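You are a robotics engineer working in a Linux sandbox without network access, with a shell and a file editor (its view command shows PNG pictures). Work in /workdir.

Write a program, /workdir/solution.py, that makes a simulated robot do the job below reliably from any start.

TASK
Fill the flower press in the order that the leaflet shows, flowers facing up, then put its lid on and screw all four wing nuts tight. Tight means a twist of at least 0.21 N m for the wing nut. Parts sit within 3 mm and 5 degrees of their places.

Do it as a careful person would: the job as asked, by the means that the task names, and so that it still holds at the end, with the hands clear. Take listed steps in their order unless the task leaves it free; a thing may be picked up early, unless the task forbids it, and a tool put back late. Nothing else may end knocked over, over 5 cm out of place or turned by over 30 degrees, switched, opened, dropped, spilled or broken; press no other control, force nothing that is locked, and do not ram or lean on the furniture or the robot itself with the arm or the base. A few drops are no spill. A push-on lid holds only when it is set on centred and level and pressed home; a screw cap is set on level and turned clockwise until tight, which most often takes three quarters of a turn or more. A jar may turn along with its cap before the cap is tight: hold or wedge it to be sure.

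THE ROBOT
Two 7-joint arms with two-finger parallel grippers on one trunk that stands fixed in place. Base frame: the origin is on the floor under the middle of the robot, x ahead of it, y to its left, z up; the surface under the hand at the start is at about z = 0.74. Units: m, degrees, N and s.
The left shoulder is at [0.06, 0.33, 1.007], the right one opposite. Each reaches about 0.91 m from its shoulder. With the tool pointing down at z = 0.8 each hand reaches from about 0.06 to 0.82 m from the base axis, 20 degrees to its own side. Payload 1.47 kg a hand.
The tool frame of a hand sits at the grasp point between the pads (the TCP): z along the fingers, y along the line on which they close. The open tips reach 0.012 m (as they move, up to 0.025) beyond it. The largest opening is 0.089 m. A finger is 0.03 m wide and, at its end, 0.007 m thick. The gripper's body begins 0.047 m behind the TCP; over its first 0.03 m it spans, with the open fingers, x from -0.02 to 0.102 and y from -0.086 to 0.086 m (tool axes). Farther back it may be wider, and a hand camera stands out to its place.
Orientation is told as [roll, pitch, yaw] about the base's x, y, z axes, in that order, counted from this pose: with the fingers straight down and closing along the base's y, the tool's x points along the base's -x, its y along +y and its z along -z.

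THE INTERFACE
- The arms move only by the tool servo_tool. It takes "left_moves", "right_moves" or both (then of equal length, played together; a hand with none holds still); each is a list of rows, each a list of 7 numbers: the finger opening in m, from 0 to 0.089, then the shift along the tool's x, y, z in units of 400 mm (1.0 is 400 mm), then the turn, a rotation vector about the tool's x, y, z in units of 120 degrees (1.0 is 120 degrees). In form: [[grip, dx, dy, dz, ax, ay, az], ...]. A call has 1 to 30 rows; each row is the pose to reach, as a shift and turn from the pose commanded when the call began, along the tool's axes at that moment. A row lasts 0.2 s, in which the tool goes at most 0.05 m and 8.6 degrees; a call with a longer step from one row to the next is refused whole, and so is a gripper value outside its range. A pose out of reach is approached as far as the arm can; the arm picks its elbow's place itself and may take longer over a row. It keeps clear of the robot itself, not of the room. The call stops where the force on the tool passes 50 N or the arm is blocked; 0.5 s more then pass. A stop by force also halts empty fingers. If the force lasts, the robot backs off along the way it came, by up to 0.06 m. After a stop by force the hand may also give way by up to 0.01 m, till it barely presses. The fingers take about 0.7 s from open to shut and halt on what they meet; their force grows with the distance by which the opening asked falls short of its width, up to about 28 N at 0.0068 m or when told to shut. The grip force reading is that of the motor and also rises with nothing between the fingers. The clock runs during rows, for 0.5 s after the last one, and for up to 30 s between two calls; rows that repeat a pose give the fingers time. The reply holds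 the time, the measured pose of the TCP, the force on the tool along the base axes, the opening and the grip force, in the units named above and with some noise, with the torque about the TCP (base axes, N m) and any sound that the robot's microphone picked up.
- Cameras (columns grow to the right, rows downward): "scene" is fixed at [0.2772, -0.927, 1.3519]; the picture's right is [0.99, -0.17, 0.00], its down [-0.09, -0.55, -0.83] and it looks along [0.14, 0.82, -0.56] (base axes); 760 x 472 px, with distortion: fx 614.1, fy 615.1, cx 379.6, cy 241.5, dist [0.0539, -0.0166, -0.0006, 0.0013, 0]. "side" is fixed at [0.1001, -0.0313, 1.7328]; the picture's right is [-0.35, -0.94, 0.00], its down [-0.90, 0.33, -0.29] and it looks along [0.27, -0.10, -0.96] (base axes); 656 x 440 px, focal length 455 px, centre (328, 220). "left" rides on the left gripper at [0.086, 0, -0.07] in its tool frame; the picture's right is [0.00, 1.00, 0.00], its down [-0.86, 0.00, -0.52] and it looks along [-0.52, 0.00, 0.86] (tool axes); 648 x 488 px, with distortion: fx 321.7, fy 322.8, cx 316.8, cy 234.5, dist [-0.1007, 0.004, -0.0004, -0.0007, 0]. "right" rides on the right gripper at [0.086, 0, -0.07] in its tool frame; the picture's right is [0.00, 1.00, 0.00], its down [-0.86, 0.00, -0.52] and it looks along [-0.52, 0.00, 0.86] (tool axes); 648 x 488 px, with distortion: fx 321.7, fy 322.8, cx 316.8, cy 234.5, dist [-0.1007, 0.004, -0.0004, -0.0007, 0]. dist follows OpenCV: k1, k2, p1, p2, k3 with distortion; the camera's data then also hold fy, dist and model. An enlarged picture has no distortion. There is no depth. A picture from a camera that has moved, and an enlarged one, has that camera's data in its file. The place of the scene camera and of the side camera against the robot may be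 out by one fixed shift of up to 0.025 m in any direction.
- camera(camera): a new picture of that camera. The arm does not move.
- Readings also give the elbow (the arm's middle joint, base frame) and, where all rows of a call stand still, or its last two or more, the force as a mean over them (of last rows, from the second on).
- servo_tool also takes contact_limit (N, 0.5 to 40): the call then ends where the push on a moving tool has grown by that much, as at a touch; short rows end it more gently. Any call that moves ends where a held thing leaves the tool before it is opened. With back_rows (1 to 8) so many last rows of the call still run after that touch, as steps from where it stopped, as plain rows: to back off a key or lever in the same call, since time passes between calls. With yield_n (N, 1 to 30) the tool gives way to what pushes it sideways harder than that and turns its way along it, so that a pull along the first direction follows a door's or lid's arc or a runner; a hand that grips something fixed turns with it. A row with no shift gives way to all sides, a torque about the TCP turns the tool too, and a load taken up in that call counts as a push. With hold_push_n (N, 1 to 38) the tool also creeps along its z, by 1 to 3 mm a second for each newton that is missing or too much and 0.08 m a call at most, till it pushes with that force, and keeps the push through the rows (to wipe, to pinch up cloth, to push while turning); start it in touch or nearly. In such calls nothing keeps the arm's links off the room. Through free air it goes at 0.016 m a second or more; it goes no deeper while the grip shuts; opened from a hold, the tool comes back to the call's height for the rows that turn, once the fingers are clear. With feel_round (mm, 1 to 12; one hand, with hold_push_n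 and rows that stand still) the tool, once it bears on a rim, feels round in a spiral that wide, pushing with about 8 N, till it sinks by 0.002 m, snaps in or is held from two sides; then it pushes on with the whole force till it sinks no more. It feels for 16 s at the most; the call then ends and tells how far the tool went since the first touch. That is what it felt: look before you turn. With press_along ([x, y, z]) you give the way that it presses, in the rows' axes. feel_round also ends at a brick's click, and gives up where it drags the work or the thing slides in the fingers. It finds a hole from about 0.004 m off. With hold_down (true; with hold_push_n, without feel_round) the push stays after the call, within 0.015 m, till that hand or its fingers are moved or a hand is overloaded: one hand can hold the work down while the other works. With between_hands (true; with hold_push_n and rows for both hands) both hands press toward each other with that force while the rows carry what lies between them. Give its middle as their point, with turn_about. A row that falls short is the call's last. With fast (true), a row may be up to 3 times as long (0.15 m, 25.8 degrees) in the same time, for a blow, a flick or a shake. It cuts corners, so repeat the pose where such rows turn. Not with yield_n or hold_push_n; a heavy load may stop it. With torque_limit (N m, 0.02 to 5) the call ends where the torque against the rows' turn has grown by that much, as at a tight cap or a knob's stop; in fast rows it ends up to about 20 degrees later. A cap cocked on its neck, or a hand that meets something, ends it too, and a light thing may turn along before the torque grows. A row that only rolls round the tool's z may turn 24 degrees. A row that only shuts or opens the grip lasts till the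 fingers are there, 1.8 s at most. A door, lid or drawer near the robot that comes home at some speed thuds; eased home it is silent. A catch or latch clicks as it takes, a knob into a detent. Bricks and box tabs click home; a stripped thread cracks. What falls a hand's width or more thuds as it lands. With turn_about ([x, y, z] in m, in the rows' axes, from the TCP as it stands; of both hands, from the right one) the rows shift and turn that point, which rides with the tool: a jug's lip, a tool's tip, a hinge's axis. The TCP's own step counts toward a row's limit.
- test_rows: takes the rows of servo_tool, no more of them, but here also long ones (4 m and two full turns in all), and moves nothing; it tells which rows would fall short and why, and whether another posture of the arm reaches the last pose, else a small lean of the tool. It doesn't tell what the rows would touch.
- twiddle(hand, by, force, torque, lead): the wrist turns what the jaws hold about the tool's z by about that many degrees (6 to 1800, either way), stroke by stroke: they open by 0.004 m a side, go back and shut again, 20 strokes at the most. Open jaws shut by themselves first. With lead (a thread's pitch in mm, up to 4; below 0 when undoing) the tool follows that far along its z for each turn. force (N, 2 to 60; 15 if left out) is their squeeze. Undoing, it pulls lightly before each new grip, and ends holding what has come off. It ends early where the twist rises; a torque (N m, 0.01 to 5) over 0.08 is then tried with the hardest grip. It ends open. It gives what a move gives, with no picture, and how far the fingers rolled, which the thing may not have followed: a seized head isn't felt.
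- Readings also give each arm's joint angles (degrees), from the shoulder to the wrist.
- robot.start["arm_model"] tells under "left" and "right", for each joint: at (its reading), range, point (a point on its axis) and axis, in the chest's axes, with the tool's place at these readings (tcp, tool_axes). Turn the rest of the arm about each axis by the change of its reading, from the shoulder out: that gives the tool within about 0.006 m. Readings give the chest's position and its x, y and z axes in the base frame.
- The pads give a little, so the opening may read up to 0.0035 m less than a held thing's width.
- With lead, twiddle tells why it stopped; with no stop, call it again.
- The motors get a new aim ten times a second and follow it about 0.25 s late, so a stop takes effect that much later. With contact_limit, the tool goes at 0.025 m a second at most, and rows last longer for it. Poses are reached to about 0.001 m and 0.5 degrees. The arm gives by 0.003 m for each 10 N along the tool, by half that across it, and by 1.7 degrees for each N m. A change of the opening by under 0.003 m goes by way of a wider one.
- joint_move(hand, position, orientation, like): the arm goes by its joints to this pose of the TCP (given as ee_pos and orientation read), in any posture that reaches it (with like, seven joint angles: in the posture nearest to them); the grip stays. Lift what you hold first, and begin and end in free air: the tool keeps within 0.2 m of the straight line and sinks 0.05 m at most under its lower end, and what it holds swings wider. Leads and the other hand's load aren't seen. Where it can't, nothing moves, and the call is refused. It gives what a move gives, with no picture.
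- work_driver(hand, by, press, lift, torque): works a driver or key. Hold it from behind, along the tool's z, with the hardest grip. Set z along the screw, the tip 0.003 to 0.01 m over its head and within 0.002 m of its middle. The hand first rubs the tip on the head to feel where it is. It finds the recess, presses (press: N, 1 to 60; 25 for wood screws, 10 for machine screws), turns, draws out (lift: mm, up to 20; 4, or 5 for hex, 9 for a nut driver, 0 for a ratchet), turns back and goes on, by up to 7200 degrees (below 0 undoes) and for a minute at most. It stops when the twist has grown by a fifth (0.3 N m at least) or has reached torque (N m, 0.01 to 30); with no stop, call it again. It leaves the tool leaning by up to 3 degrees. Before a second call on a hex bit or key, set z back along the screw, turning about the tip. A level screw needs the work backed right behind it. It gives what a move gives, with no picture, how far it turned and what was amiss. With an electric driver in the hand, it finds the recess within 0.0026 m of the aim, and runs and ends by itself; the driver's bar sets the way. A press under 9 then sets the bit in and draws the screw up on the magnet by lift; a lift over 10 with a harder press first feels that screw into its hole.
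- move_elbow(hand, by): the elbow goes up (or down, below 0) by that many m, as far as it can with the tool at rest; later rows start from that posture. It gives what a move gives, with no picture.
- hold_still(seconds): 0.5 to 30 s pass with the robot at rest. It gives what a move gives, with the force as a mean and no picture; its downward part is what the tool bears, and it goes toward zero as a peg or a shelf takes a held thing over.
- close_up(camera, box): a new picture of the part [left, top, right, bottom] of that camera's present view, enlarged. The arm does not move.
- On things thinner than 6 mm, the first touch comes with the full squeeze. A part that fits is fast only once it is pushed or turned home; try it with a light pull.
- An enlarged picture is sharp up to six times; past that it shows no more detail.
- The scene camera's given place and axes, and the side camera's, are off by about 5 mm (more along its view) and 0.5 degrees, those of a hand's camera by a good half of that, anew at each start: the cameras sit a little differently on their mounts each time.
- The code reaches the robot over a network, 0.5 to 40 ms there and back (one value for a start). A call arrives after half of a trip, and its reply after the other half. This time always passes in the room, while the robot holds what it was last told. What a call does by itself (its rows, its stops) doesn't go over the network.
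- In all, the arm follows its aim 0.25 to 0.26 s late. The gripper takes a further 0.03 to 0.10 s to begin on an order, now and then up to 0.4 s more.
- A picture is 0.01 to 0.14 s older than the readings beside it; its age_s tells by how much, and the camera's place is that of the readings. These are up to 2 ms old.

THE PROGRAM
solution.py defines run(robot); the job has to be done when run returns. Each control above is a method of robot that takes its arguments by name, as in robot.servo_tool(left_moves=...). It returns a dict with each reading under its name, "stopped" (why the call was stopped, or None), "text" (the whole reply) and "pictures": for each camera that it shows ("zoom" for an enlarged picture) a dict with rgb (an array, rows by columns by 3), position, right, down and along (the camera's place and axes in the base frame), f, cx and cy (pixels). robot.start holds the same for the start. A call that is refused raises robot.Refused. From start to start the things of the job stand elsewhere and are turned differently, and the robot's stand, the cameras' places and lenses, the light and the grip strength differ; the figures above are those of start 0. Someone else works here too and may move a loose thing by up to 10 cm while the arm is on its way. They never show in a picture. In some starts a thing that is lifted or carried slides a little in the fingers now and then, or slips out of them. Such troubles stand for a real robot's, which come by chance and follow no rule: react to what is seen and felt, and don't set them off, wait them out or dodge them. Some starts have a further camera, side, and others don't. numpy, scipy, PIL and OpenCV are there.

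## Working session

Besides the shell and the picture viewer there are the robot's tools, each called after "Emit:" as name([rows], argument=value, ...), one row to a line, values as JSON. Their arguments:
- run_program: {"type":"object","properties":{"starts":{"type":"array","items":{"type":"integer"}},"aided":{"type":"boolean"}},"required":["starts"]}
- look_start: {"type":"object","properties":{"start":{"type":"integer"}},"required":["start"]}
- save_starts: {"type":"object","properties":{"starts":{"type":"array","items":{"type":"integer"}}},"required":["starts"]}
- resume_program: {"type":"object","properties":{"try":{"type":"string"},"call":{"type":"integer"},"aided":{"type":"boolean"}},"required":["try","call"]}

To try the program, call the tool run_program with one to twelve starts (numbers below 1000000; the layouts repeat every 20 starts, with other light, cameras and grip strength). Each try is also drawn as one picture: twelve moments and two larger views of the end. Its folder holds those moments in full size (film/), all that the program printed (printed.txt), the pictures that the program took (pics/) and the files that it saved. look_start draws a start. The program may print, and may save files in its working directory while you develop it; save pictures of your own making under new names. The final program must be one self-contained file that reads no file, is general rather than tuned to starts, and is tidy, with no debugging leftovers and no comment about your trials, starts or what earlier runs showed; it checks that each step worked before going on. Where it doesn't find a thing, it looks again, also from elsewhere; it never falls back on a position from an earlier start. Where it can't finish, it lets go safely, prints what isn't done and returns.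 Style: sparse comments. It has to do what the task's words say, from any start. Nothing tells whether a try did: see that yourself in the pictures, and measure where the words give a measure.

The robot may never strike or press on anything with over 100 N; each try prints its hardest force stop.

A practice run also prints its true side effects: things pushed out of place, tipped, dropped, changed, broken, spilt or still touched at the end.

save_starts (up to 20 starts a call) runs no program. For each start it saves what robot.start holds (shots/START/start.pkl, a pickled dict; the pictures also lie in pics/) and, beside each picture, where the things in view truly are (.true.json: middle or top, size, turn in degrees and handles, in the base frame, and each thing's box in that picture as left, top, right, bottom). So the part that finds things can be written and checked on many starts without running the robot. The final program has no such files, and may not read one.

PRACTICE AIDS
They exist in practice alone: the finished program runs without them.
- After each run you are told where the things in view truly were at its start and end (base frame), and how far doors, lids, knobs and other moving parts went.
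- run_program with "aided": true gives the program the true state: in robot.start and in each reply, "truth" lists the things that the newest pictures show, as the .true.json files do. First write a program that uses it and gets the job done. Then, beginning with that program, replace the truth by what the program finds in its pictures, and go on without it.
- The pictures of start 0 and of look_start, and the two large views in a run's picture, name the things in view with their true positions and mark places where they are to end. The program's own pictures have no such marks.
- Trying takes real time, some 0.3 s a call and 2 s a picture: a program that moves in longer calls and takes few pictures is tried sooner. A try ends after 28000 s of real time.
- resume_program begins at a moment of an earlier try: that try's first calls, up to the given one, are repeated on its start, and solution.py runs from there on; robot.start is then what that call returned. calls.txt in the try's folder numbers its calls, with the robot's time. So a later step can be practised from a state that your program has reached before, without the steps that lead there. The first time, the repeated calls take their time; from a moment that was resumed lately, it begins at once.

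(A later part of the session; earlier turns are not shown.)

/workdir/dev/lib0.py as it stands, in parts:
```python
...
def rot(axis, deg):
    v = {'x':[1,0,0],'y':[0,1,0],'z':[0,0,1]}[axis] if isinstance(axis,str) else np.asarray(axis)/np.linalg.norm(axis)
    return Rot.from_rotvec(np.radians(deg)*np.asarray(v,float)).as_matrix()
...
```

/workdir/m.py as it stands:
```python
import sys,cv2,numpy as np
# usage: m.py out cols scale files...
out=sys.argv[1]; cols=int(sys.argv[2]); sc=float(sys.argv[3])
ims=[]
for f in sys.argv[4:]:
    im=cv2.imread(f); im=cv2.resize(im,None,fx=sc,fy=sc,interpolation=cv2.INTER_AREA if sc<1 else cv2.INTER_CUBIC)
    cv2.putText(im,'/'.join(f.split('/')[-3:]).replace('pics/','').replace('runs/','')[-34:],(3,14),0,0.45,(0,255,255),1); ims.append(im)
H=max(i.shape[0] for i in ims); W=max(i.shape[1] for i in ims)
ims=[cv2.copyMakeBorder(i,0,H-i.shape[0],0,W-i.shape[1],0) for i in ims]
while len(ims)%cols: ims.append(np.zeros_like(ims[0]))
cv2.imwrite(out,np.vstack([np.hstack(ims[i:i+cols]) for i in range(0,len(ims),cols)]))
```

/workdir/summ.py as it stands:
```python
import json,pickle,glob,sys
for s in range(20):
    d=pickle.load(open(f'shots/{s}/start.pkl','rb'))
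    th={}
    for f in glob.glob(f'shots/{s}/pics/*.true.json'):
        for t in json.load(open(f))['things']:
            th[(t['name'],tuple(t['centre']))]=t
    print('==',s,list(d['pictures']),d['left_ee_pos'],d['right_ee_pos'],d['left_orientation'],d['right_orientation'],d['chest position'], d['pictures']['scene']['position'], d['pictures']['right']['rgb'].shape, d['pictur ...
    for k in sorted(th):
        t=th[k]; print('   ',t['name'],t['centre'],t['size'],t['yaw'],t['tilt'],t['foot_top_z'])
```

```bash
cd /workdir
cat > dev/kin.py <<'E'
import numpy as np
from scipy.spatial.transform import Rotation as Rot
def rodr(a,t):
    K=np.array([[0,-a[2],a[1]],[a[2],0,-a[0]],[-a[1],a[0],0]])
    return np.eye(3)+np.sin(t)*K+(1-np.cos(t))*K@K
class Kin:
    def __init__(s,start,name):
        m=start['arm_model'][name]; C=np.array(start['chest axes']).T; c=np.array(start['chest position'])
        s.q0=np.radians(m['at']); s.lim=np.radians(m['range'])
        s.P=np.array(m['point'])@C.T+c; s.A=np.array(m['axis'])@C.T; s.A/=np.linalg.norm(s.A,axis=1)[:,None]
        s.t=C@np.array(m['tcp'])+c; s.T=Rot.from_matrix(C@np.array(m['tool_axes']).T).as_matrix()
    def fk(s,q):
        R=np.eye(3); t=np.zeros(3); P=np.zeros((7,3)); A=np.zeros((7,3))
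        for i in range(7):
            P[i]=R@s.P[i]+t; A[i]=R@s.A[i]
            M=rodr(s.A[i],q[i]-s.q0[i]); t=t+R@(s.P[i]-M@s.P[i]); R=R@M
        return R@s.t+t,R@s.T,P,A
    def ik(s,p,R,q,it=60,rest=None):
        q=q.copy()
        for k in range(it):
            t,T,P,A=s.fk(q)
            e=np.r_[p-t,0.3*Rot.from_matrix(R@T.T).as_rotvec()]
            if np.linalg.norm(e)<3e-4 and (rest is None or k>15): return q,True
            J=np.vstack([np.cross(A,t-P).T,0.3*A.T])
            Ji=J.T@np.linalg.inv(J@J.T+1e-4*np.eye(6))
            d=Ji@e
            if rest is not None and k<it-10: d+=(np.eye(7)-Ji@J)@(rest-q)*0.2*np.array([1,1,1,1,1,1,0])
            d*=min(1,0.4/np.abs(d).max())
            q=np.clip(q+d,s.lim[:,0]+0.03,s.lim[:,1]-0.03)
        return q,np.linalg.norm(e)<1e-3
E
cat > t1.py <<'E'
import sys,pickle; sys.path.insert(0,'dev')
from lib0 import *; from kin import *
np.set_printoptions(precision=3,suppress=True,linewidth=200)
st=pickle.load(open('shots/0/start.pkl','rb'))
for n,sg in (('right',-1),('left',1)):
    K=Kin(st,n)
    t,T,P,A=K.fk(np.zeros(7)); print(n,t,T,P,A,sep='\n')
    def pickR(al):
        a=np.radians(al); z=np.array([0,-sg*np.cos(a),-np.sin(a)]); x=np.array([0,-sg*np.sin(a),np.cos(a)]); return np.stack([x,np.cross(z,x),z],1)
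    for xb,yb in ((0.43,-0.085),(0.48,-0.235),(0.48,-0.035),(0.58,-0.235),(0.63,-0.185),(0.63,-0.085)):
        for al in (5,25):
            s=np.array([xb-0.041,yb-0.315,0.808]) if sg<0 else np.array([xb+0.03,yb+0.325,0.808])
            R=pickR(al); off=np.array([0,sg*0.05,0])-0.023*R[:,2]
            Rl=rot('x',sg*25)@rot('y',90); pl=np.array([xb,yb-sg*0.06,0.76])+Rl@(off+[0,sg*0.06,0])
            out=[]
            for p,RR in ((s+off,R),(pl,Rl@R)):
                best=[]
                for q7 in (-2,0,2):
                  for q5 in (-1,1):
                    q=np.radians([0,0,0,90,0,60,0.]); q[6]=q7; q[4]=q5
                    q,ok=K.ik(p,RR,q,rest=np.radians([0,0,0,90,0,60,0.]))
                    if ok and not any(np.abs(q-b).max()<0.5 for b in best): best.append(q)
                out.append([np.degrees(b).round().astype(int).tolist() for b in best][:2])
            print(xb,yb,al,*out)
E
python3 t1.py
```

```text
right
[-0.041 -0.33   1.889]
[[-1.  0. -0.]
 [-0. -1. -0.]
 [-0. -0.  1.]]
[[ 0.06  -0.33   1.007]
 [ 0.06  -0.33   1.007]
 [ 0.06  -0.33   1.3  ]
 [ 0.113 -0.33   1.3  ]
 [ 0.035 -0.33   1.643]
 [ 0.035 -0.33   1.643]
 [-0.041 -0.33   1.74 ]]
[[ 0.  0.  1.]
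 [-0.  1.  0.]
 [ 0. -0.  1.]
 [-0.  1.  0.]
 [-0. -0.  1.]
 [-0.  1.  0.]
 [-0. -0.  1.]]
0.43 -0.085 5 [[-73, 52, 25, 104, 29, 99, -150], [65, -106, -103, 105, -25, 96, -98]] [[-11, 20, 9, 136, 71, 68, -62], [102, -66, -109, 143, 2, 31, -15]]
0.43 -0.085 25 [[-58, 32, 11, 116, 34, 88, -155], [64, -90, -101, 116, -29, 85, -99]] [[-17, 33, 17, 118, 48, 78, -48], [114, -76, -109, 122, -10, 59, -4]]
0.48 -0.235 5 [[-72, 83, 34, 46, 19, 124, -131], [98, -111, -75, 44, -36, 129, -101]] [[-29, 30, 8, 119, 52, 79, -58], [92, -74, -109, 123, -11, 58, -12]]
0.48 -0.235 25 [[-71, 59, 25, 72, 18, 104, -141], [85, -100, -88, 70, -37, 112, -103]] [[-29, 44, 14, 98, 34, 93, -47], [107, -83, -106, 100, -18, 85, -5]]
0.48 -0.035 5 [[-68, 52, 28, 106, 34, 93, -148], [72, -107, -103, 107, -25, 87, -97]] [[-10, 27, 16, 126, 73, 62, -56], [116, -71, -109, 133, -1, 28, -8]]
0.48 -0.035 25 [[-53, 32, 14, 116, 39, 83, -151], [72, -90, -101, 117, -29, 77, -95]] [[-15, 41, 22, 107, 48, 75, -40], [125, -81, -108, 110, -13, 59, 1]]
0.58 -0.235 5 [] [[-31, 45, 16, 96, 47, 79, -47], [108, -84, -106, 99, -17, 65, -5]]
0.58 -0.235 25 [[-56, 86, 34, 23, 15, 119, -125]] [[-28, 63, 20, 66, 31, 101, -34], [127, -94, -98, 66, -25, 99, -2]]
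0.63 -0.185 5 [] [[-28, 51, 21, 87, 47, 75, -40], [119, -88, -104, 89, -19, 64, -2]]
0.63 -0.185 25 [[-52, 82, 33, 32, 18, 111, -123], [121, -99, -79, 29, -43, 115, -106]] [[-11, 98, 30, 0, 28, 121, -14], [-21, 75, 25, 45, 29, 104, -24]]
0.63 -0.085 5 [[-57, 79, 37, 58, 29, 103, -126], [110, -113, -81, 57, -30, 103, -96]] [[-20, 50, 24, 92, 52, 66, -38], [127, -86, -106, 95, -17, 52, 1]]
0.63 -0.085 25 [[-55, 60, 32, 75, 26, 88, -129], [103, -100, -90, 74, -35, 91, -94]] [[-15, 70, 27, 55, 33, 93, -23], [148, -97, -94, 55, -26, 91, 3]]
left
[-0.041  0.33   1.889]
[[-1.     0.001  0.   ]
 [-0.001 -1.    -0.   ]
 [ 0.    -0.     1.   ]]
[[ 0.06   0.33   1.007]
 [ 0.06   0.33   1.007]
 [ 0.06   0.33   1.3  ]
 [ 0.112  0.33   1.3  ]
 [ 0.035  0.33   1.642]
 [ 0.035  0.33   1.642]
 [-0.041  0.33   1.74 ]]
[[ 0.     0.    -1.   ]
 [-0.     1.     0.   ]
 [-0.     0.    -1.   ]
 [-0.001  1.    -0.   ]
 [-0.    -0.    -1.   ]
 [-0.001  1.     0.   ]
 [-0.     0.    -1.   ]]
0.43 -0.085 5 [[-57, 46, 28, 118, 47, 83, -152], [77, -105, -108, 120, -25, 68, -96]] [[6, 25, 19, 130, 91, 53, -59], [133, -71, -108, 138, 8, 7, -10]]
0.43 -0.085 25 [[-38, 26, 13, 126, 52, 75, -151], [79, -88, -104, 129, -30, 59, -89]] [[-5, 39, 28, 113, 59, 62, -40], [138, -79, -109, 117, -7, 41, 3]]
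0.48 -0.235 5 [[-37, 46, 30, 119, 65, 72, -154], [97, -110, -109, 123, -29, 46, -91]] [[13, 44, 31, 103, 87, 36, -48], [163, -76, -112, 111, 3, 5, 2]]
0.48 -0.235 25 [[-22, 28, 20, 125, 68, 62, -147], [102, -90, -106, 129, -36, 38, -77]] [[7, 58, 36, 85, 49, 53, -23], [165, -89, -105, 88, -15, 42, 13]]
0.48 -0.035 5 [[-62, 57, 34, 102, 39, 85, -142], [85, -109, -101, 104, -25, 78, -95]] [[-3, 29, 20, 124, 80, 56, -55], [127, -72, -110, 131, 1, 19, -6]]
0.48 -0.035 25 [[-49, 37, 23, 111, 43, 76, -144], [86, -93, -101, 113, -30, 69, -90]] [[-10, 43, 26, 105, 51, 69, -37], [135, -82, -108, 108, -12, 52, 3]]
0.58 -0.235 5 [[-45, 67, 48, 98, 44, 61, -135], [114, -113, -98, 99, -28, 54, -91]] [[5, 61, 41, 83, 55, 33, -27], [167, -86, -109, 87, -14, 22, 13]]
0.58 -0.235 25 [[-42, 53, 49, 105, 38, 49, -125], [117, -96, -100, 105, -35, 48, -78]] [[14, 78, 35, 46, 36, 69, -9]]
0.63 -0.185 5 [[-43, 74, 47, 81, 38, 70, -128], [122, -114, -91, 81, -27, 66, -92]] [[2, 63, 37, 77, 50, 42, -24], [163, -90, -106, 79, -19, 33, 13]]
0.63 -0.185 25 [[-41, 60, 46, 89, 30, 58, -119]] []
0.63 -0.085 5 [[-46, 76, 42, 69, 35, 84, -126], [119, -113, -86, 69, -28, 81, -94]] [[-7, 55, 33, 87, 54, 50, -32], [148, -87, -107, 90, -16, 37, 8]]
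0.63 -0.085 25 [[-44, 61, 39, 80, 30, 71, -122]] [[0, 76, 31, 47, 35, 82, -14]]
```

```bash
cd /workdir; cat > dev/lib1.py <<'E'
import numpy as np, cv2, pickle, time
from scipy.spatial.transform import Rotation as Rot
np.set_printoptions(precision=4,suppress=True,linewidth=200)
R0 = np.diag([-1., 1., -1.])
X,Y,Z=np.eye(3)
def rot(axis, deg): return Rot.from_rotvec(np.radians(deg)*np.asarray(axis,float)/np.linalg.norm(axis)).as_matrix()
def down(yaw=0): return rot(Z,yaw)@R0
def V(*a): return np.array(a,float)
def ang(A,B): return np.degrees(Rot.from_matrix(A.T@B).magnitude())
class Arm:
    def __init__(s, robot, name, model):
        s.robot=robot; s.n=name; s.read(robot.start); s.g=0.089 if s.w>0.08 else 0.0; s.kin=Kin(model,name); s.sg=1 if name=='left' else -1
    def read(s,r):
        n=s.n; s.r=r
        s.p=np.array(r[n+'_ee_pos']); s.R=Rot.from_euler('xyz',r[n+'_orientation'],degrees=True).as_matrix()@R0
        s.w=r[n+'_width']; s.f=np.array(r[n+'_ft_force']); s.q=np.array(r[n+'_joint angles']); s.m=np.array(r[n+'_moment'])
        if r['stopped']: print('STOP',n,r['stopped'])
        return r
    def play(s,poses,g=None,**kw):
        if g is not None: s.g=g
        while poses:
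            k=0
            while k<min(30,len(poses)) and ang(s.R,poses[k][1])<170: k+=1
            part,poses=poses[:k],poses[k:]
            rows=[[float(v) for v in [q[2] if len(q)>2 else s.g,*(s.R.T@(q[0]-s.p)/0.4),*(np.degrees(Rot.from_matrix(s.R.T@q[1]).as_rotvec())/120)]] for q in part]
            s.g=rows[-1][0]
            r=s.read(s.robot.servo_tool(**{s.n+'_moves':rows},**kw)); s.tp,s.tR=part[-1][:2]
            if r['stopped']: break
        return r
    def path(s,p0,R0_,p,R,step=0.04,turn=7.5):
        rv=Rot.from_matrix(R0_.T@R).as_rotvec()
        n=max(1,int(np.ceil(max(np.linalg.norm(p-p0)/step,np.degrees(np.linalg.norm(rv))/turn))))
        return [(p0+(p-p0)*i/n, R0_@Rot.from_rotvec(rv*i/n).as_matrix()) for i in range(1,n+1)]
    def go(s,p=None,R=None,g=None,step=0.04,turn=7.5,hold=0,**kw):
        p=s.p if p is None else np.asarray(p,float); R=s.R if R is None else R
        poses=s.path(s.p,s.R,p,R,step,turn)
        return s.play(poses+[poses[-1]]*hold,g,**kw)
    def exact(s,p,R=None,g=None,tol=0.0003,**kw):
        R=s.R if R is None else R
        s.go(p,R,g,hold=2,**kw)
        for i in range(2):
            if np.linalg.norm(s.p-p)<tol and ang(s.R,R)<0.25: break
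            s.go(p,R,hold=1)
    def grip(s,g): return s.play([(s.p,s.R)],g)
    def jump(s,p,R,like=None):
        kw={} if like is None else {'like':[float(v) for v in like]}
        e=Rot.from_matrix(R@R0).as_euler('xyz',degrees=True)
        r=s.read(s.robot.joint_move(hand=s.n,position=[float(v) for v in p],orientation=[float(v) for v in e],**kw)); s.tp,s.tR=p,R; return r
    def st(s,tag=''):
        print(tag,s.n,'t',s.r['time'],'p',s.p,'err',np.round((s.p-s.tp)*1000,1),'rerr',np.round(ang(s.R,s.tR),1),'w',s.w,'f',s.f,'m',s.m,'q',s.q.round().astype(int))
    def shot(s,name,P=None,half=100):
        if P is None: pic=s.robot.camera(camera=s.n); r=pic; pic=pic['pictures'][s.n]
        else:
            c=dict(position=s.p+s.R@V(0.086,0,-0.07),right=s.R@Y,down=s.R@V(-0.856,0,-0.517),along=s.R@V(-0.517,0,0.856),f=321.7,cx=316.8,cy=234.5)
            u,v=project(c,np.array(P))[0]; u=np.clip(u,half,648-half); v=np.clip(v,half*.75,488-half*.75)
            r=s.robot.close_up(camera=s.n,box=[int(u-half),int(v-half*0.75),int(u+half),int(v+half*0.75)]); pic=r['pictures']['zoom']
        save(name,pic); return r
def save(name,pic):
    cv2.imwrite(name+'.png',cv2.cvtColor(pic['rgb'],cv2.COLOR_RGB2BGR))
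    pickle.dump(pic,open(name+'.pkl','wb'))
def project(pic,P):
    d=np.atleast_2d(P)-pic['position']
    z=d@pic['along']; x=d@pic['right']/z; y=d@pic['down']/z
    if 'dist' in pic and pic['dist'] is not None:
        k1,k2,p1,p2,k3=pic['dist']; r2=x*x+y*y; k=1+k1*r2+k2*r2*r2+k3*r2**3
        x,y=x*k+2*p1*x*y+p2*(r2+2*x*x),y*k+p1*(r2+2*y*y)+2*p2*x*y
    return np.stack([pic['f']*x+pic['cx'],pic.get('fy',pic['f'])*y+pic['cy']],-1)
def tr(r,word=''):
    for t in r.get('truth',[]):
        if word in t['name']: print('   T',t['name'],t['centre'],t['yaw'],t['tilt'],t['foot_top_z'])
E
cat > dev/e2.py <<'E'
TIP=0.023
def sheet(A,B,S,C,top,thick,al,tag):
    sg=A.sg
    a=np.radians(al); z=V(0,-sg*np.cos(a),-np.sin(a)); x=V(0,-sg*np.sin(a),np.cos(a)); R=np.stack([x,np.cross(z,x),z],1)
    off=V(0,sg*0.048,0)-TIP*z
    pre=S+off+V(0,sg*0.035,0)
    q,ok=A.kin.ik(pre+V(0,0,0.16),R,np.radians([-50,40,20,100,35,85,-140]),rest=np.radians([0,0,0,90,0,60,0.]))
    A.go([A.p[0],A.p[1],max(A.p[2],1.0)],g=0.02)
    A.jump(pre+V(0,0,0.16),R,np.degrees(q)); A.st('jump'); print(np.degrees(q).round())
    A.exact(pre,R); A.st('pre')
    A.exact(S+off,R,step=0.01); A.st('in')
    A.grip(0); A.st('shut')
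    R=A.R; off=A.p-S; off[0]=0
    A.go(A.p+V(0,0,0.03),step=0.01); A.st('lift')
    A.go(A.p+V(0,0,0.12)); 
    th=25
    Rl=rot(X,sg*th)@rot(Y,90)
    low=V(C[0],C[1]-sg*0.06,top+0.001)+Rl@V(-thick/2,0,0)
    pl=low+Rl@(off+V(0,sg*0.06,0))
    A.go(pl+V(0,0,0.14),Rl@R); A.st('over')
    B.go(V(C[0]+0.03,C[1]-sg*0.06,1.0),g=0.089); 
    A.exact(pl+V(0,0,0.04),Rl@R,step=0.02); A.st('hover')
    A.exact(pl,Rl@R,step=0.008); A.st('down')
    tr(B.shot(tag+'a',C,130),tag[0]=='c' and 'card' or 'blotter')
    lower=1 if A.R[2,1]<0 else -1
    w=0.018
    F0=A.p+A.R@V(0,lower*thick/2,TIP); R1=A.R
    z2=V(0,-sg*np.cos(np.pi/4),-np.sin(np.pi/4)); R2=np.stack([X,np.cross(z2,X),z2],1)
    th0=np.radians(th); poses=[]
    rv=Rot.from_matrix(R1.T@R2).as_rotvec(); n=12
    for i in range(1,n+1):
        k=i/n; Ri=R1@Rot.from_rotvec(rv*min(1,k*1.5)).as_matrix(); t=th0+(np.radians(4.5)-th0)*k
        E=V(C[0],C[1]-sg*0.06+sg*0.12*np.cos(t),top+0.12*np.sin(t))
        ov=0.012+(0.004-0.012)*k
        d=Ri[:,2].copy(); d[0]=0; d/=np.linalg.norm(d)
        F=E+d*ov; wi=thick+(w-thick)*min(1,k*2)
        poses.append((F-Ri@V(0,lower*wi/2,TIP),Ri,wi))
    A.play(poses[:6]); A.st('half'); B.shot(tag+'b',C,130)
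    A.play(poses[6:]); A.st('low');  B.shot(tag+'c',C,130)
    A.go(A.p+V(0,sg*0.012,0),step=0.002); A.st('out')
    A.go(A.p+V(0,sg*0.01,0.03),step=0.015)
    tr(B.shot(tag+'d',C,130),tag[0]=='c' and 'card' or 'blotter')
    A.go(A.p+V(0,sg*0.05,0.2))
def run(robot):
    t0=time.time()
    L,R=Arm(robot,'left',robot.start),Arm(robot,'right',robot.start)
    C=V(0.48,-0.185,0.758)
    R.go([0.45,-0.3,1.05])
    sheet(L,R,V(0.51,0.14,0.808),C,0.758,0.003,8,'c1')
    L.jump(V(0.5,0.0,1.05),R0,[40,0,0,100,0,70,-140]); L.st()
    sheet(R,L,V(0.514,-0.36,0.808),C,0.761,0.002,22,'b1')
    print('real',time.time()-t0)
E
cat dev/kin.py dev/lib1.py dev/e2.py > solution.py
```

```text
(no output)
```

Emit:
run_program(starts=[0], aided=true)

```text
start 0: the program ran to its end; ended at 77 s after 58 calls; force stops 0; side effects: none; picture: runs/004_start0/film.png
truly, at the start (base frame, m): corrugated card middle [0.36, 0.14, 0.808], turned -90.0 degrees; pansy blotter middle [0.514, -0.36, 0.808], turned -90.0 degrees; corrugated card middle [0.435, 0.14, 0.808], turned -90.0 degrees; fern blotter middle [0.439, -0.5, 0.808], turned -90.0 degrees; corrugated card middle [0.51, 0.14, 0.808], turned -90.0 degrees; marigold blotter middle [0.364, -0.375, 0.808], turned -90.0 degrees; flower press lid middle [0.5, -0.017, 0.76], turned -90.0 degrees; wing nut middle [0.484, -0.317, 0.756], turned 111.0 degrees; wing nut middle [0.605, -0.035, 0.756], turned -135.0 degrees; wing nut middle [0.356, 0.052, 0.756], turned -106.0 degrees; wing nut middle [0.419, -0.291, 0.756], turned 136.0 degrees; flower press base middle [0.48, -0.185, 0.768], turned -90.0 degrees; flower press drawing board middle [0.47, -0.185, 0.75], turned -90.0 degrees
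truly, at the end (base frame, m): corrugated card middle [0.36, 0.14, 0.808], turned -90.0 degrees; pansy blotter middle [0.482, -0.183, 0.774], turned -87.0 degrees; corrugated card middle [0.435, 0.14, 0.808], turned -90.0 degrees; fern blotter middle [0.44, -0.5, 0.808], turned -90.0 degrees; corrugated card middle [0.475, -0.193, 0.775], turned -84.0 degrees; marigold blotter middle [0.365, -0.375, 0.808], turned -90.0 degrees; flower press lid middle [0.5, -0.017, 0.76], turned -90.0 degrees; wing nut middle [0.484, -0.317, 0.756], turned 111.0 degrees; wing nut middle [0.605, -0.035, 0.756], turned -135.0 degrees; wing nut middle [0.356, 0.052, 0.756], turned -106.0 degrees; wing nut middle [0.419, -0.291, 0.756], turned 136.0 degrees; flower press base middle [0.481, -0.186, 0.768], turned -90.0 degrees; flower press drawing board middle [0.47, -0.185, 0.75], turned -90.0 degrees; flower press leaflet middle [0.771, -0.114, 0.873], turned -92.0 degrees
[0.756, 0.794]
 left t 39.6 p [0.4996 0.0001 1.0494] err [-0.4  0.1 -0.6] rerr 0.2 w 0.0178 f [-0.3  0.8  0.5] m [ 0.   -0.01 -0.01] q [  26   14   14   86   -3   80 -141]
jump right t 44.5 p [ 0.5137 -0.4647  0.9765] err [-0.3 -0.4 -0.1] rerr 0.2 w 0.0197 f [ 0.1 -0.2  0.4] m [ 0.01 -0.01  0.  ] q [ -52   32   15   91   43  104 -133]
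[ -53.   31.   16.   91.   43.  104. -133.]
pre right t 48.1 p [ 0.5138 -0.4646  0.8169] err [-0.2 -0.3  0.3] rerr 0.2 w 0.0197 f [-0.7  0.   0.8] m [-0.01  0.   -0.02] q [ -50   47   14   92   39   92 -144]
in right t 51.6 p [ 0.5141 -0.4302  0.8157] err [ 0.1 -0.9 -0.9] rerr 0.2 w 0.0197 f [ 0.1 -0.1  0.3] m [ 0.    0.04 -0.03] q [ -48   44   15   99   41   88 -145]
shut right t 52.7 p [ 0.5143 -0.4301  0.8157] err [0.2 0.1 0. ] rerr 0.2 w 0.0023 f [ 1.1 -0.2 -0.1] m [-0.05 -0.07 -0.02] q [ -48   44   15   99   41   88 -145]
lift right t 54.1 p [ 0.5154 -0.4306  0.8448] err [ 1.1 -0.5 -0.9] rerr 0.1 w 0.0023 f [ 0.3  0.4 -0.3] m [ 0.   -0.01  0.01] q [ -49   41   15   99   42   90 -143]
over right t 58.3 p [ 0.4884 -0.2408  0.9587] err [0.7 1.7 0.8] rerr 0.3 w 0.0023 f [ 0.9 -0.3 -1.1] m [-0.02  0.02  0.03] q [-28  23  17 105  44  98 -38]
hover right t 64.3 p [ 0.4885 -0.2425  0.8572] err [ 0.8 -0.  -0.7] rerr 0.3 w 0.0023 f [-0.6 -0.6  0.1] m [0.   0.01 0.  ] q [-26  34  15 107  41  89 -45]
down right t 68.1 p [ 0.4877 -0.2418  0.8182] err [0.  0.7 0.3] rerr 0.3 w 0.0023 f [ 0.4  0.6 -0.3] m [ 0.01  0.   -0.02] q [-26  39  15 106  41  85 -47]
   T pansy blotter [0.48, -0.178, 0.789] -90.0 25 [0.762, 0.815]
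   T fern blotter [0.439, -0.5, 0.808] -90.0 91 [0.748, 0.868]
   T marigold blotter [0.364, -0.375, 0.808] -90.0 91 [0.748, 0.868]
half right t 69.8 p [ 0.4815 -0.2481  0.8074] err [-0.5 -1.5 -0.6] rerr 0.5 w 0.018 f [ 0.  -0.5 -0.7] m [0.01 0.   0.02] q [-24  22  14 127  50  62 -49]
low right t 72.1 p [ 0.4822 -0.2505  0.8014] err [ 2.2  1.2 11.2] rerr 0.9 w 0.023 f [-3.4  2.5 25.7] m [ 0.53  0.87 -0.1 ] q [-22  18  15 132  54  54 -50]
out right t 74.0 p [ 0.4825 -0.2551  0.7987] err [ 0.3  7.4 -2.7] rerr 0.7 w 0.0223 f [ 1.1 11.1 21.1] m [ 0.67  0.62 -0.23] q [-23  19  14 131  53  54 -51]
STOP right stopped in row 3 (right hand): the held thing left the tool; the commanded pose is now the measured one
   T pansy blotter [0.482, -0.183, 0.774] -87.0 13 [0.754, 0.795]
   T fern blotter [0.44, -0.5, 0.808] -90.0 90 [0.748, 0.868]
   T marigold blotter [0.365, -0.375, 0.808] -90.0 90 [0.748, 0.868]
real 112.8798975944519
```

```bash
cd /workdir/runs/004_start0; head -22 printed.txt | cut -c1-200; python3 ../../m.py ../../v/a.png 4 0.6 c1[abcd].png b1[abcd].png
```

```text
jump left t 4.4 p [0.5101 0.2463 0.9713] err [0.1 0.5 0.1] rerr 0.3 w 0.0195 f [-0.6  0.4  0.6] m [-0.01  0.02 -0.02] q [ -29   19    9  120   68   95 -140]
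[ -29.   19.    9.  120.   68.   95. -140.]
pre left t 8.2 p [0.509  0.2465 0.812 ] err [-1.   0.7  0.8] rerr 0.2 w 0.0195 f [ 0.3  0.  -0.2] m [ 0.   -0.01  0.01] q [ -27   41    8  115   66   87 -155]
in left t 11.7 p [0.5095 0.2109 0.8111] err [-0.5  0.1 -0.1] rerr 0.2 w 0.0195 f [-0.7  0.4  0.5] m [ 0.03 -0.05 -0.03] q [ -25   40   10  117   69   83 -156]
shut left t 12.6 p [0.5097 0.2109 0.8111] err [0.2 0.  0. ] rerr 0.4 w 0.003 f [ 0.8 -0.6 -0.3] m [ 0.   -0.04  0.04] q [ -25   40   10  117   69   83 -155]
lift left t 13.9 p [0.5091 0.2114 0.8415] err [-0.6  0.5  0.4] rerr 0.1 w 0.003 f [-0.7 -0.2  0.1] m [0.02 0.   0.  ] q [ -25   35   11  119   69   84 -153]
over left t 18.2 p [ 0.4853 -0.1294  0.956 ] err [ 2.2 -2.4  0.3] rerr 0.1 w 0.003 f [ 0.  -0.1 -0.6] m [-0.06  0.    0.01] q [  8  23  28 110  76  49 -28]
hover left t 23.4 p [ 0.4823 -0.1276  0.8562] err [-0.8 -0.6  0.5] rerr 0.2 w 0.003 f [-0.4  0.1 -0.6] m [0.01 0.03 0.  ] q [  8  35  28 110  81  44 -42]
down left t 27.4 p [ 0.4824 -0.1272  0.8153] err [-0.7 -0.2 -0.4] rerr 0.1 w 0.0067 f [-2.7  4.   4.7] m [-0.47  0.17 -0.2 ] q [  9  41  28 108  82  44 -46]
   T corrugated card [0.36, 0.14, 0.808] -90.0 90 [0.748, 0.868]
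   T corrugated card [0.435, 0.14, 0.808] -90.0 90 [0.748, 0.868]
   T corrugated card [0.479, -0.195, 0.798] -90.0 11 [0.783, 0.813]
half left t 29.6 p [ 0.4814 -0.1223  0.804 ] err [ 0.6  1.  -1.1] rerr 1.3 w 0.0178 f [0.4 0.2 0.6] m [ 0.01  0.   -0.01] q [ 18  35  24 111  76  27 -33]
low left t 31.4 p [ 0.4809 -0.1197  0.786 ] err [ 0.9 -1.4 -1.2] rerr 0.5 w 0.0178 f [ 0.1  0.3 -0.7] m [-0.01 -0.01 -0.01] q [ 21  36  23 111  74  23 -31]
out left t 33.1 p [ 0.48   -0.1071  0.7871] err [-0.9  0.6  1.1] rerr 0.0 w 0.0178 f [-0.6 -0.3 -0.3] m [ 0.04  0.02 -0.01] q [ 19  35  23 113  75  24 -33]
   T corrugated card [0.36, 0.14, 0.808] -90.0 90 [0.748, 0.868]
   T corrugated card [0.435, 0.14, 0.808] -90.0 90 [0.748, 0.868]
   T corrugated card [0.477, -0.192, 0.775] -87.0 14 [0.756, 0.794]
 left t 39.6 p [0.4996 0.0001 1.0494] err [-0.4  0.1 -0.6] rerr 0.2 w 0.0178 f [-0.3  0.8  0.5] m [ 0.   -0.01 -0.01] q [  26   14   14   86   -3   80 -141]
jump right t 44.5 p [ 0.5137 -0.4647  0.9765] err [-0.3 -0.4 -0.1] rerr 0.2 w 0.0197 f [ 0.1 -0.2  0.4] m [ 0.01 -0.01  0.  ] q [ -52   32   15   91   43  104 -133]
[ -53.   31.   16.   91.   43.  104. -133.]
pre right t 48.1 p [ 0.5138 -0.4646  0.8169] err [-0.2 -0.3  0.3] rerr 0.2 w 0.0197 f [-0.7  0.   0.8] m [-0.01  0.   -0.02] q [ -50   47   14   92   39   92 -144]
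```

View /workdir/v/a.png

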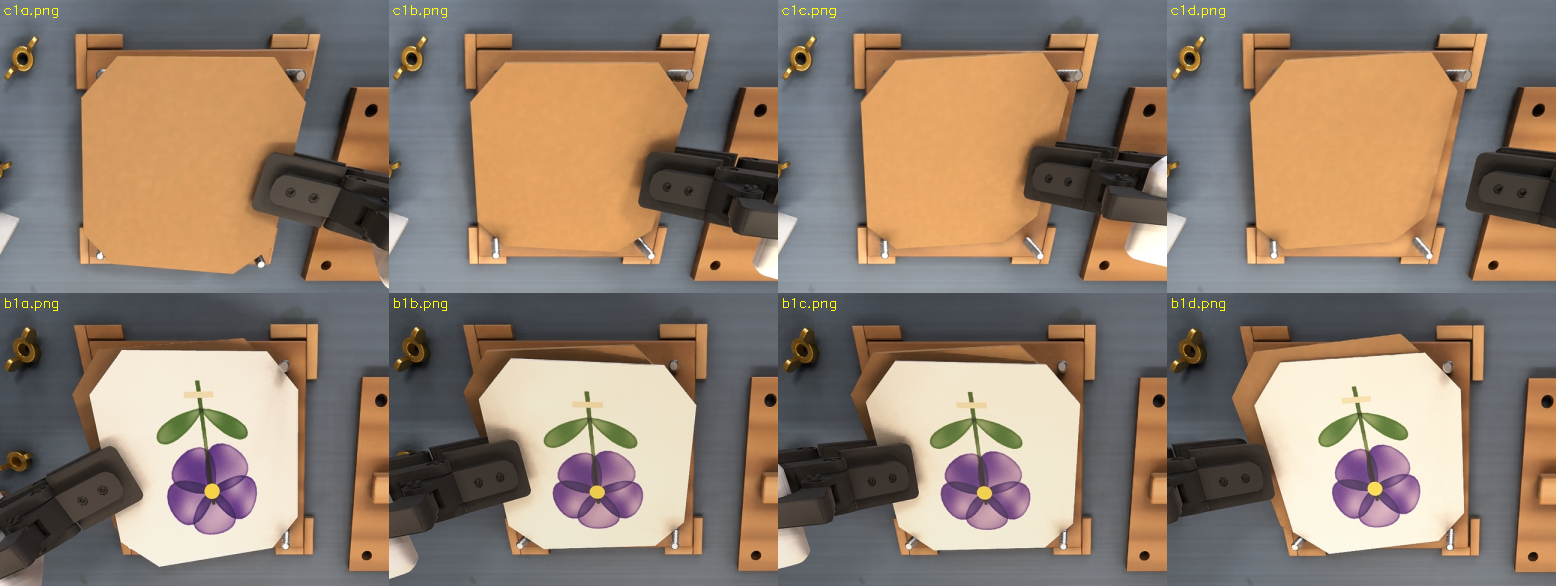

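```bash
cd /workdir; cat > dev/e3.py <<'E'
def run(robot):
    t0=time.time()
    L,R=Arm(robot,'left',robot.start),Arm(robot,'right',robot.start)
    p0=R.p.copy(); cmd=p0.copy()
    def rel(d,n=1,hold=0):
        nonlocal cmd
        rows=[[0.089,*(R0.T@np.array(d)*(i+1)/n/0.4),0,0,0] for i in range(n)]
        rows=[[float(v) for v in r] for r in rows+rows[-1:]*hold]
        R.read(robot.servo_tool(right_moves=rows)); cmd=cmd+d
        out=[np.round((R.p-cmd)*1000,1).tolist()]
        for i in range(3):
            R.read(robot.hold_still(seconds=0.5 if i<2 else 2)); out.append(np.round((R.p-cmd)*1000,1).tolist())
        print(d,n,hold,*out,R.r['right_orientation'])
    rel([0,0,0]); rel([0.1,0,-0.1],4); rel([0,0.05,0],2); rel([0,-0.05,0],2,3); rel([0.001,0,0]); rel([0.001,0,0]); rel([-0.001,0,0]); rel([0,0.0005,0]); rel([0,0.0005,0]); rel([0,0.0005,0]);rel([0,-0.0005,0])
    rel([0,0,-0.02],10); rel([0,0,0.02],10); rel([0,0,-0.001]);rel([0,0,-0.001]); rel([0.1,0,0],4); rel([-0.01,0,0],4)
    print('real',time.time()-t0)
E
cat dev/kin.py dev/lib1.py dev/e3.py > solution.py
```

```text
(no output)
```

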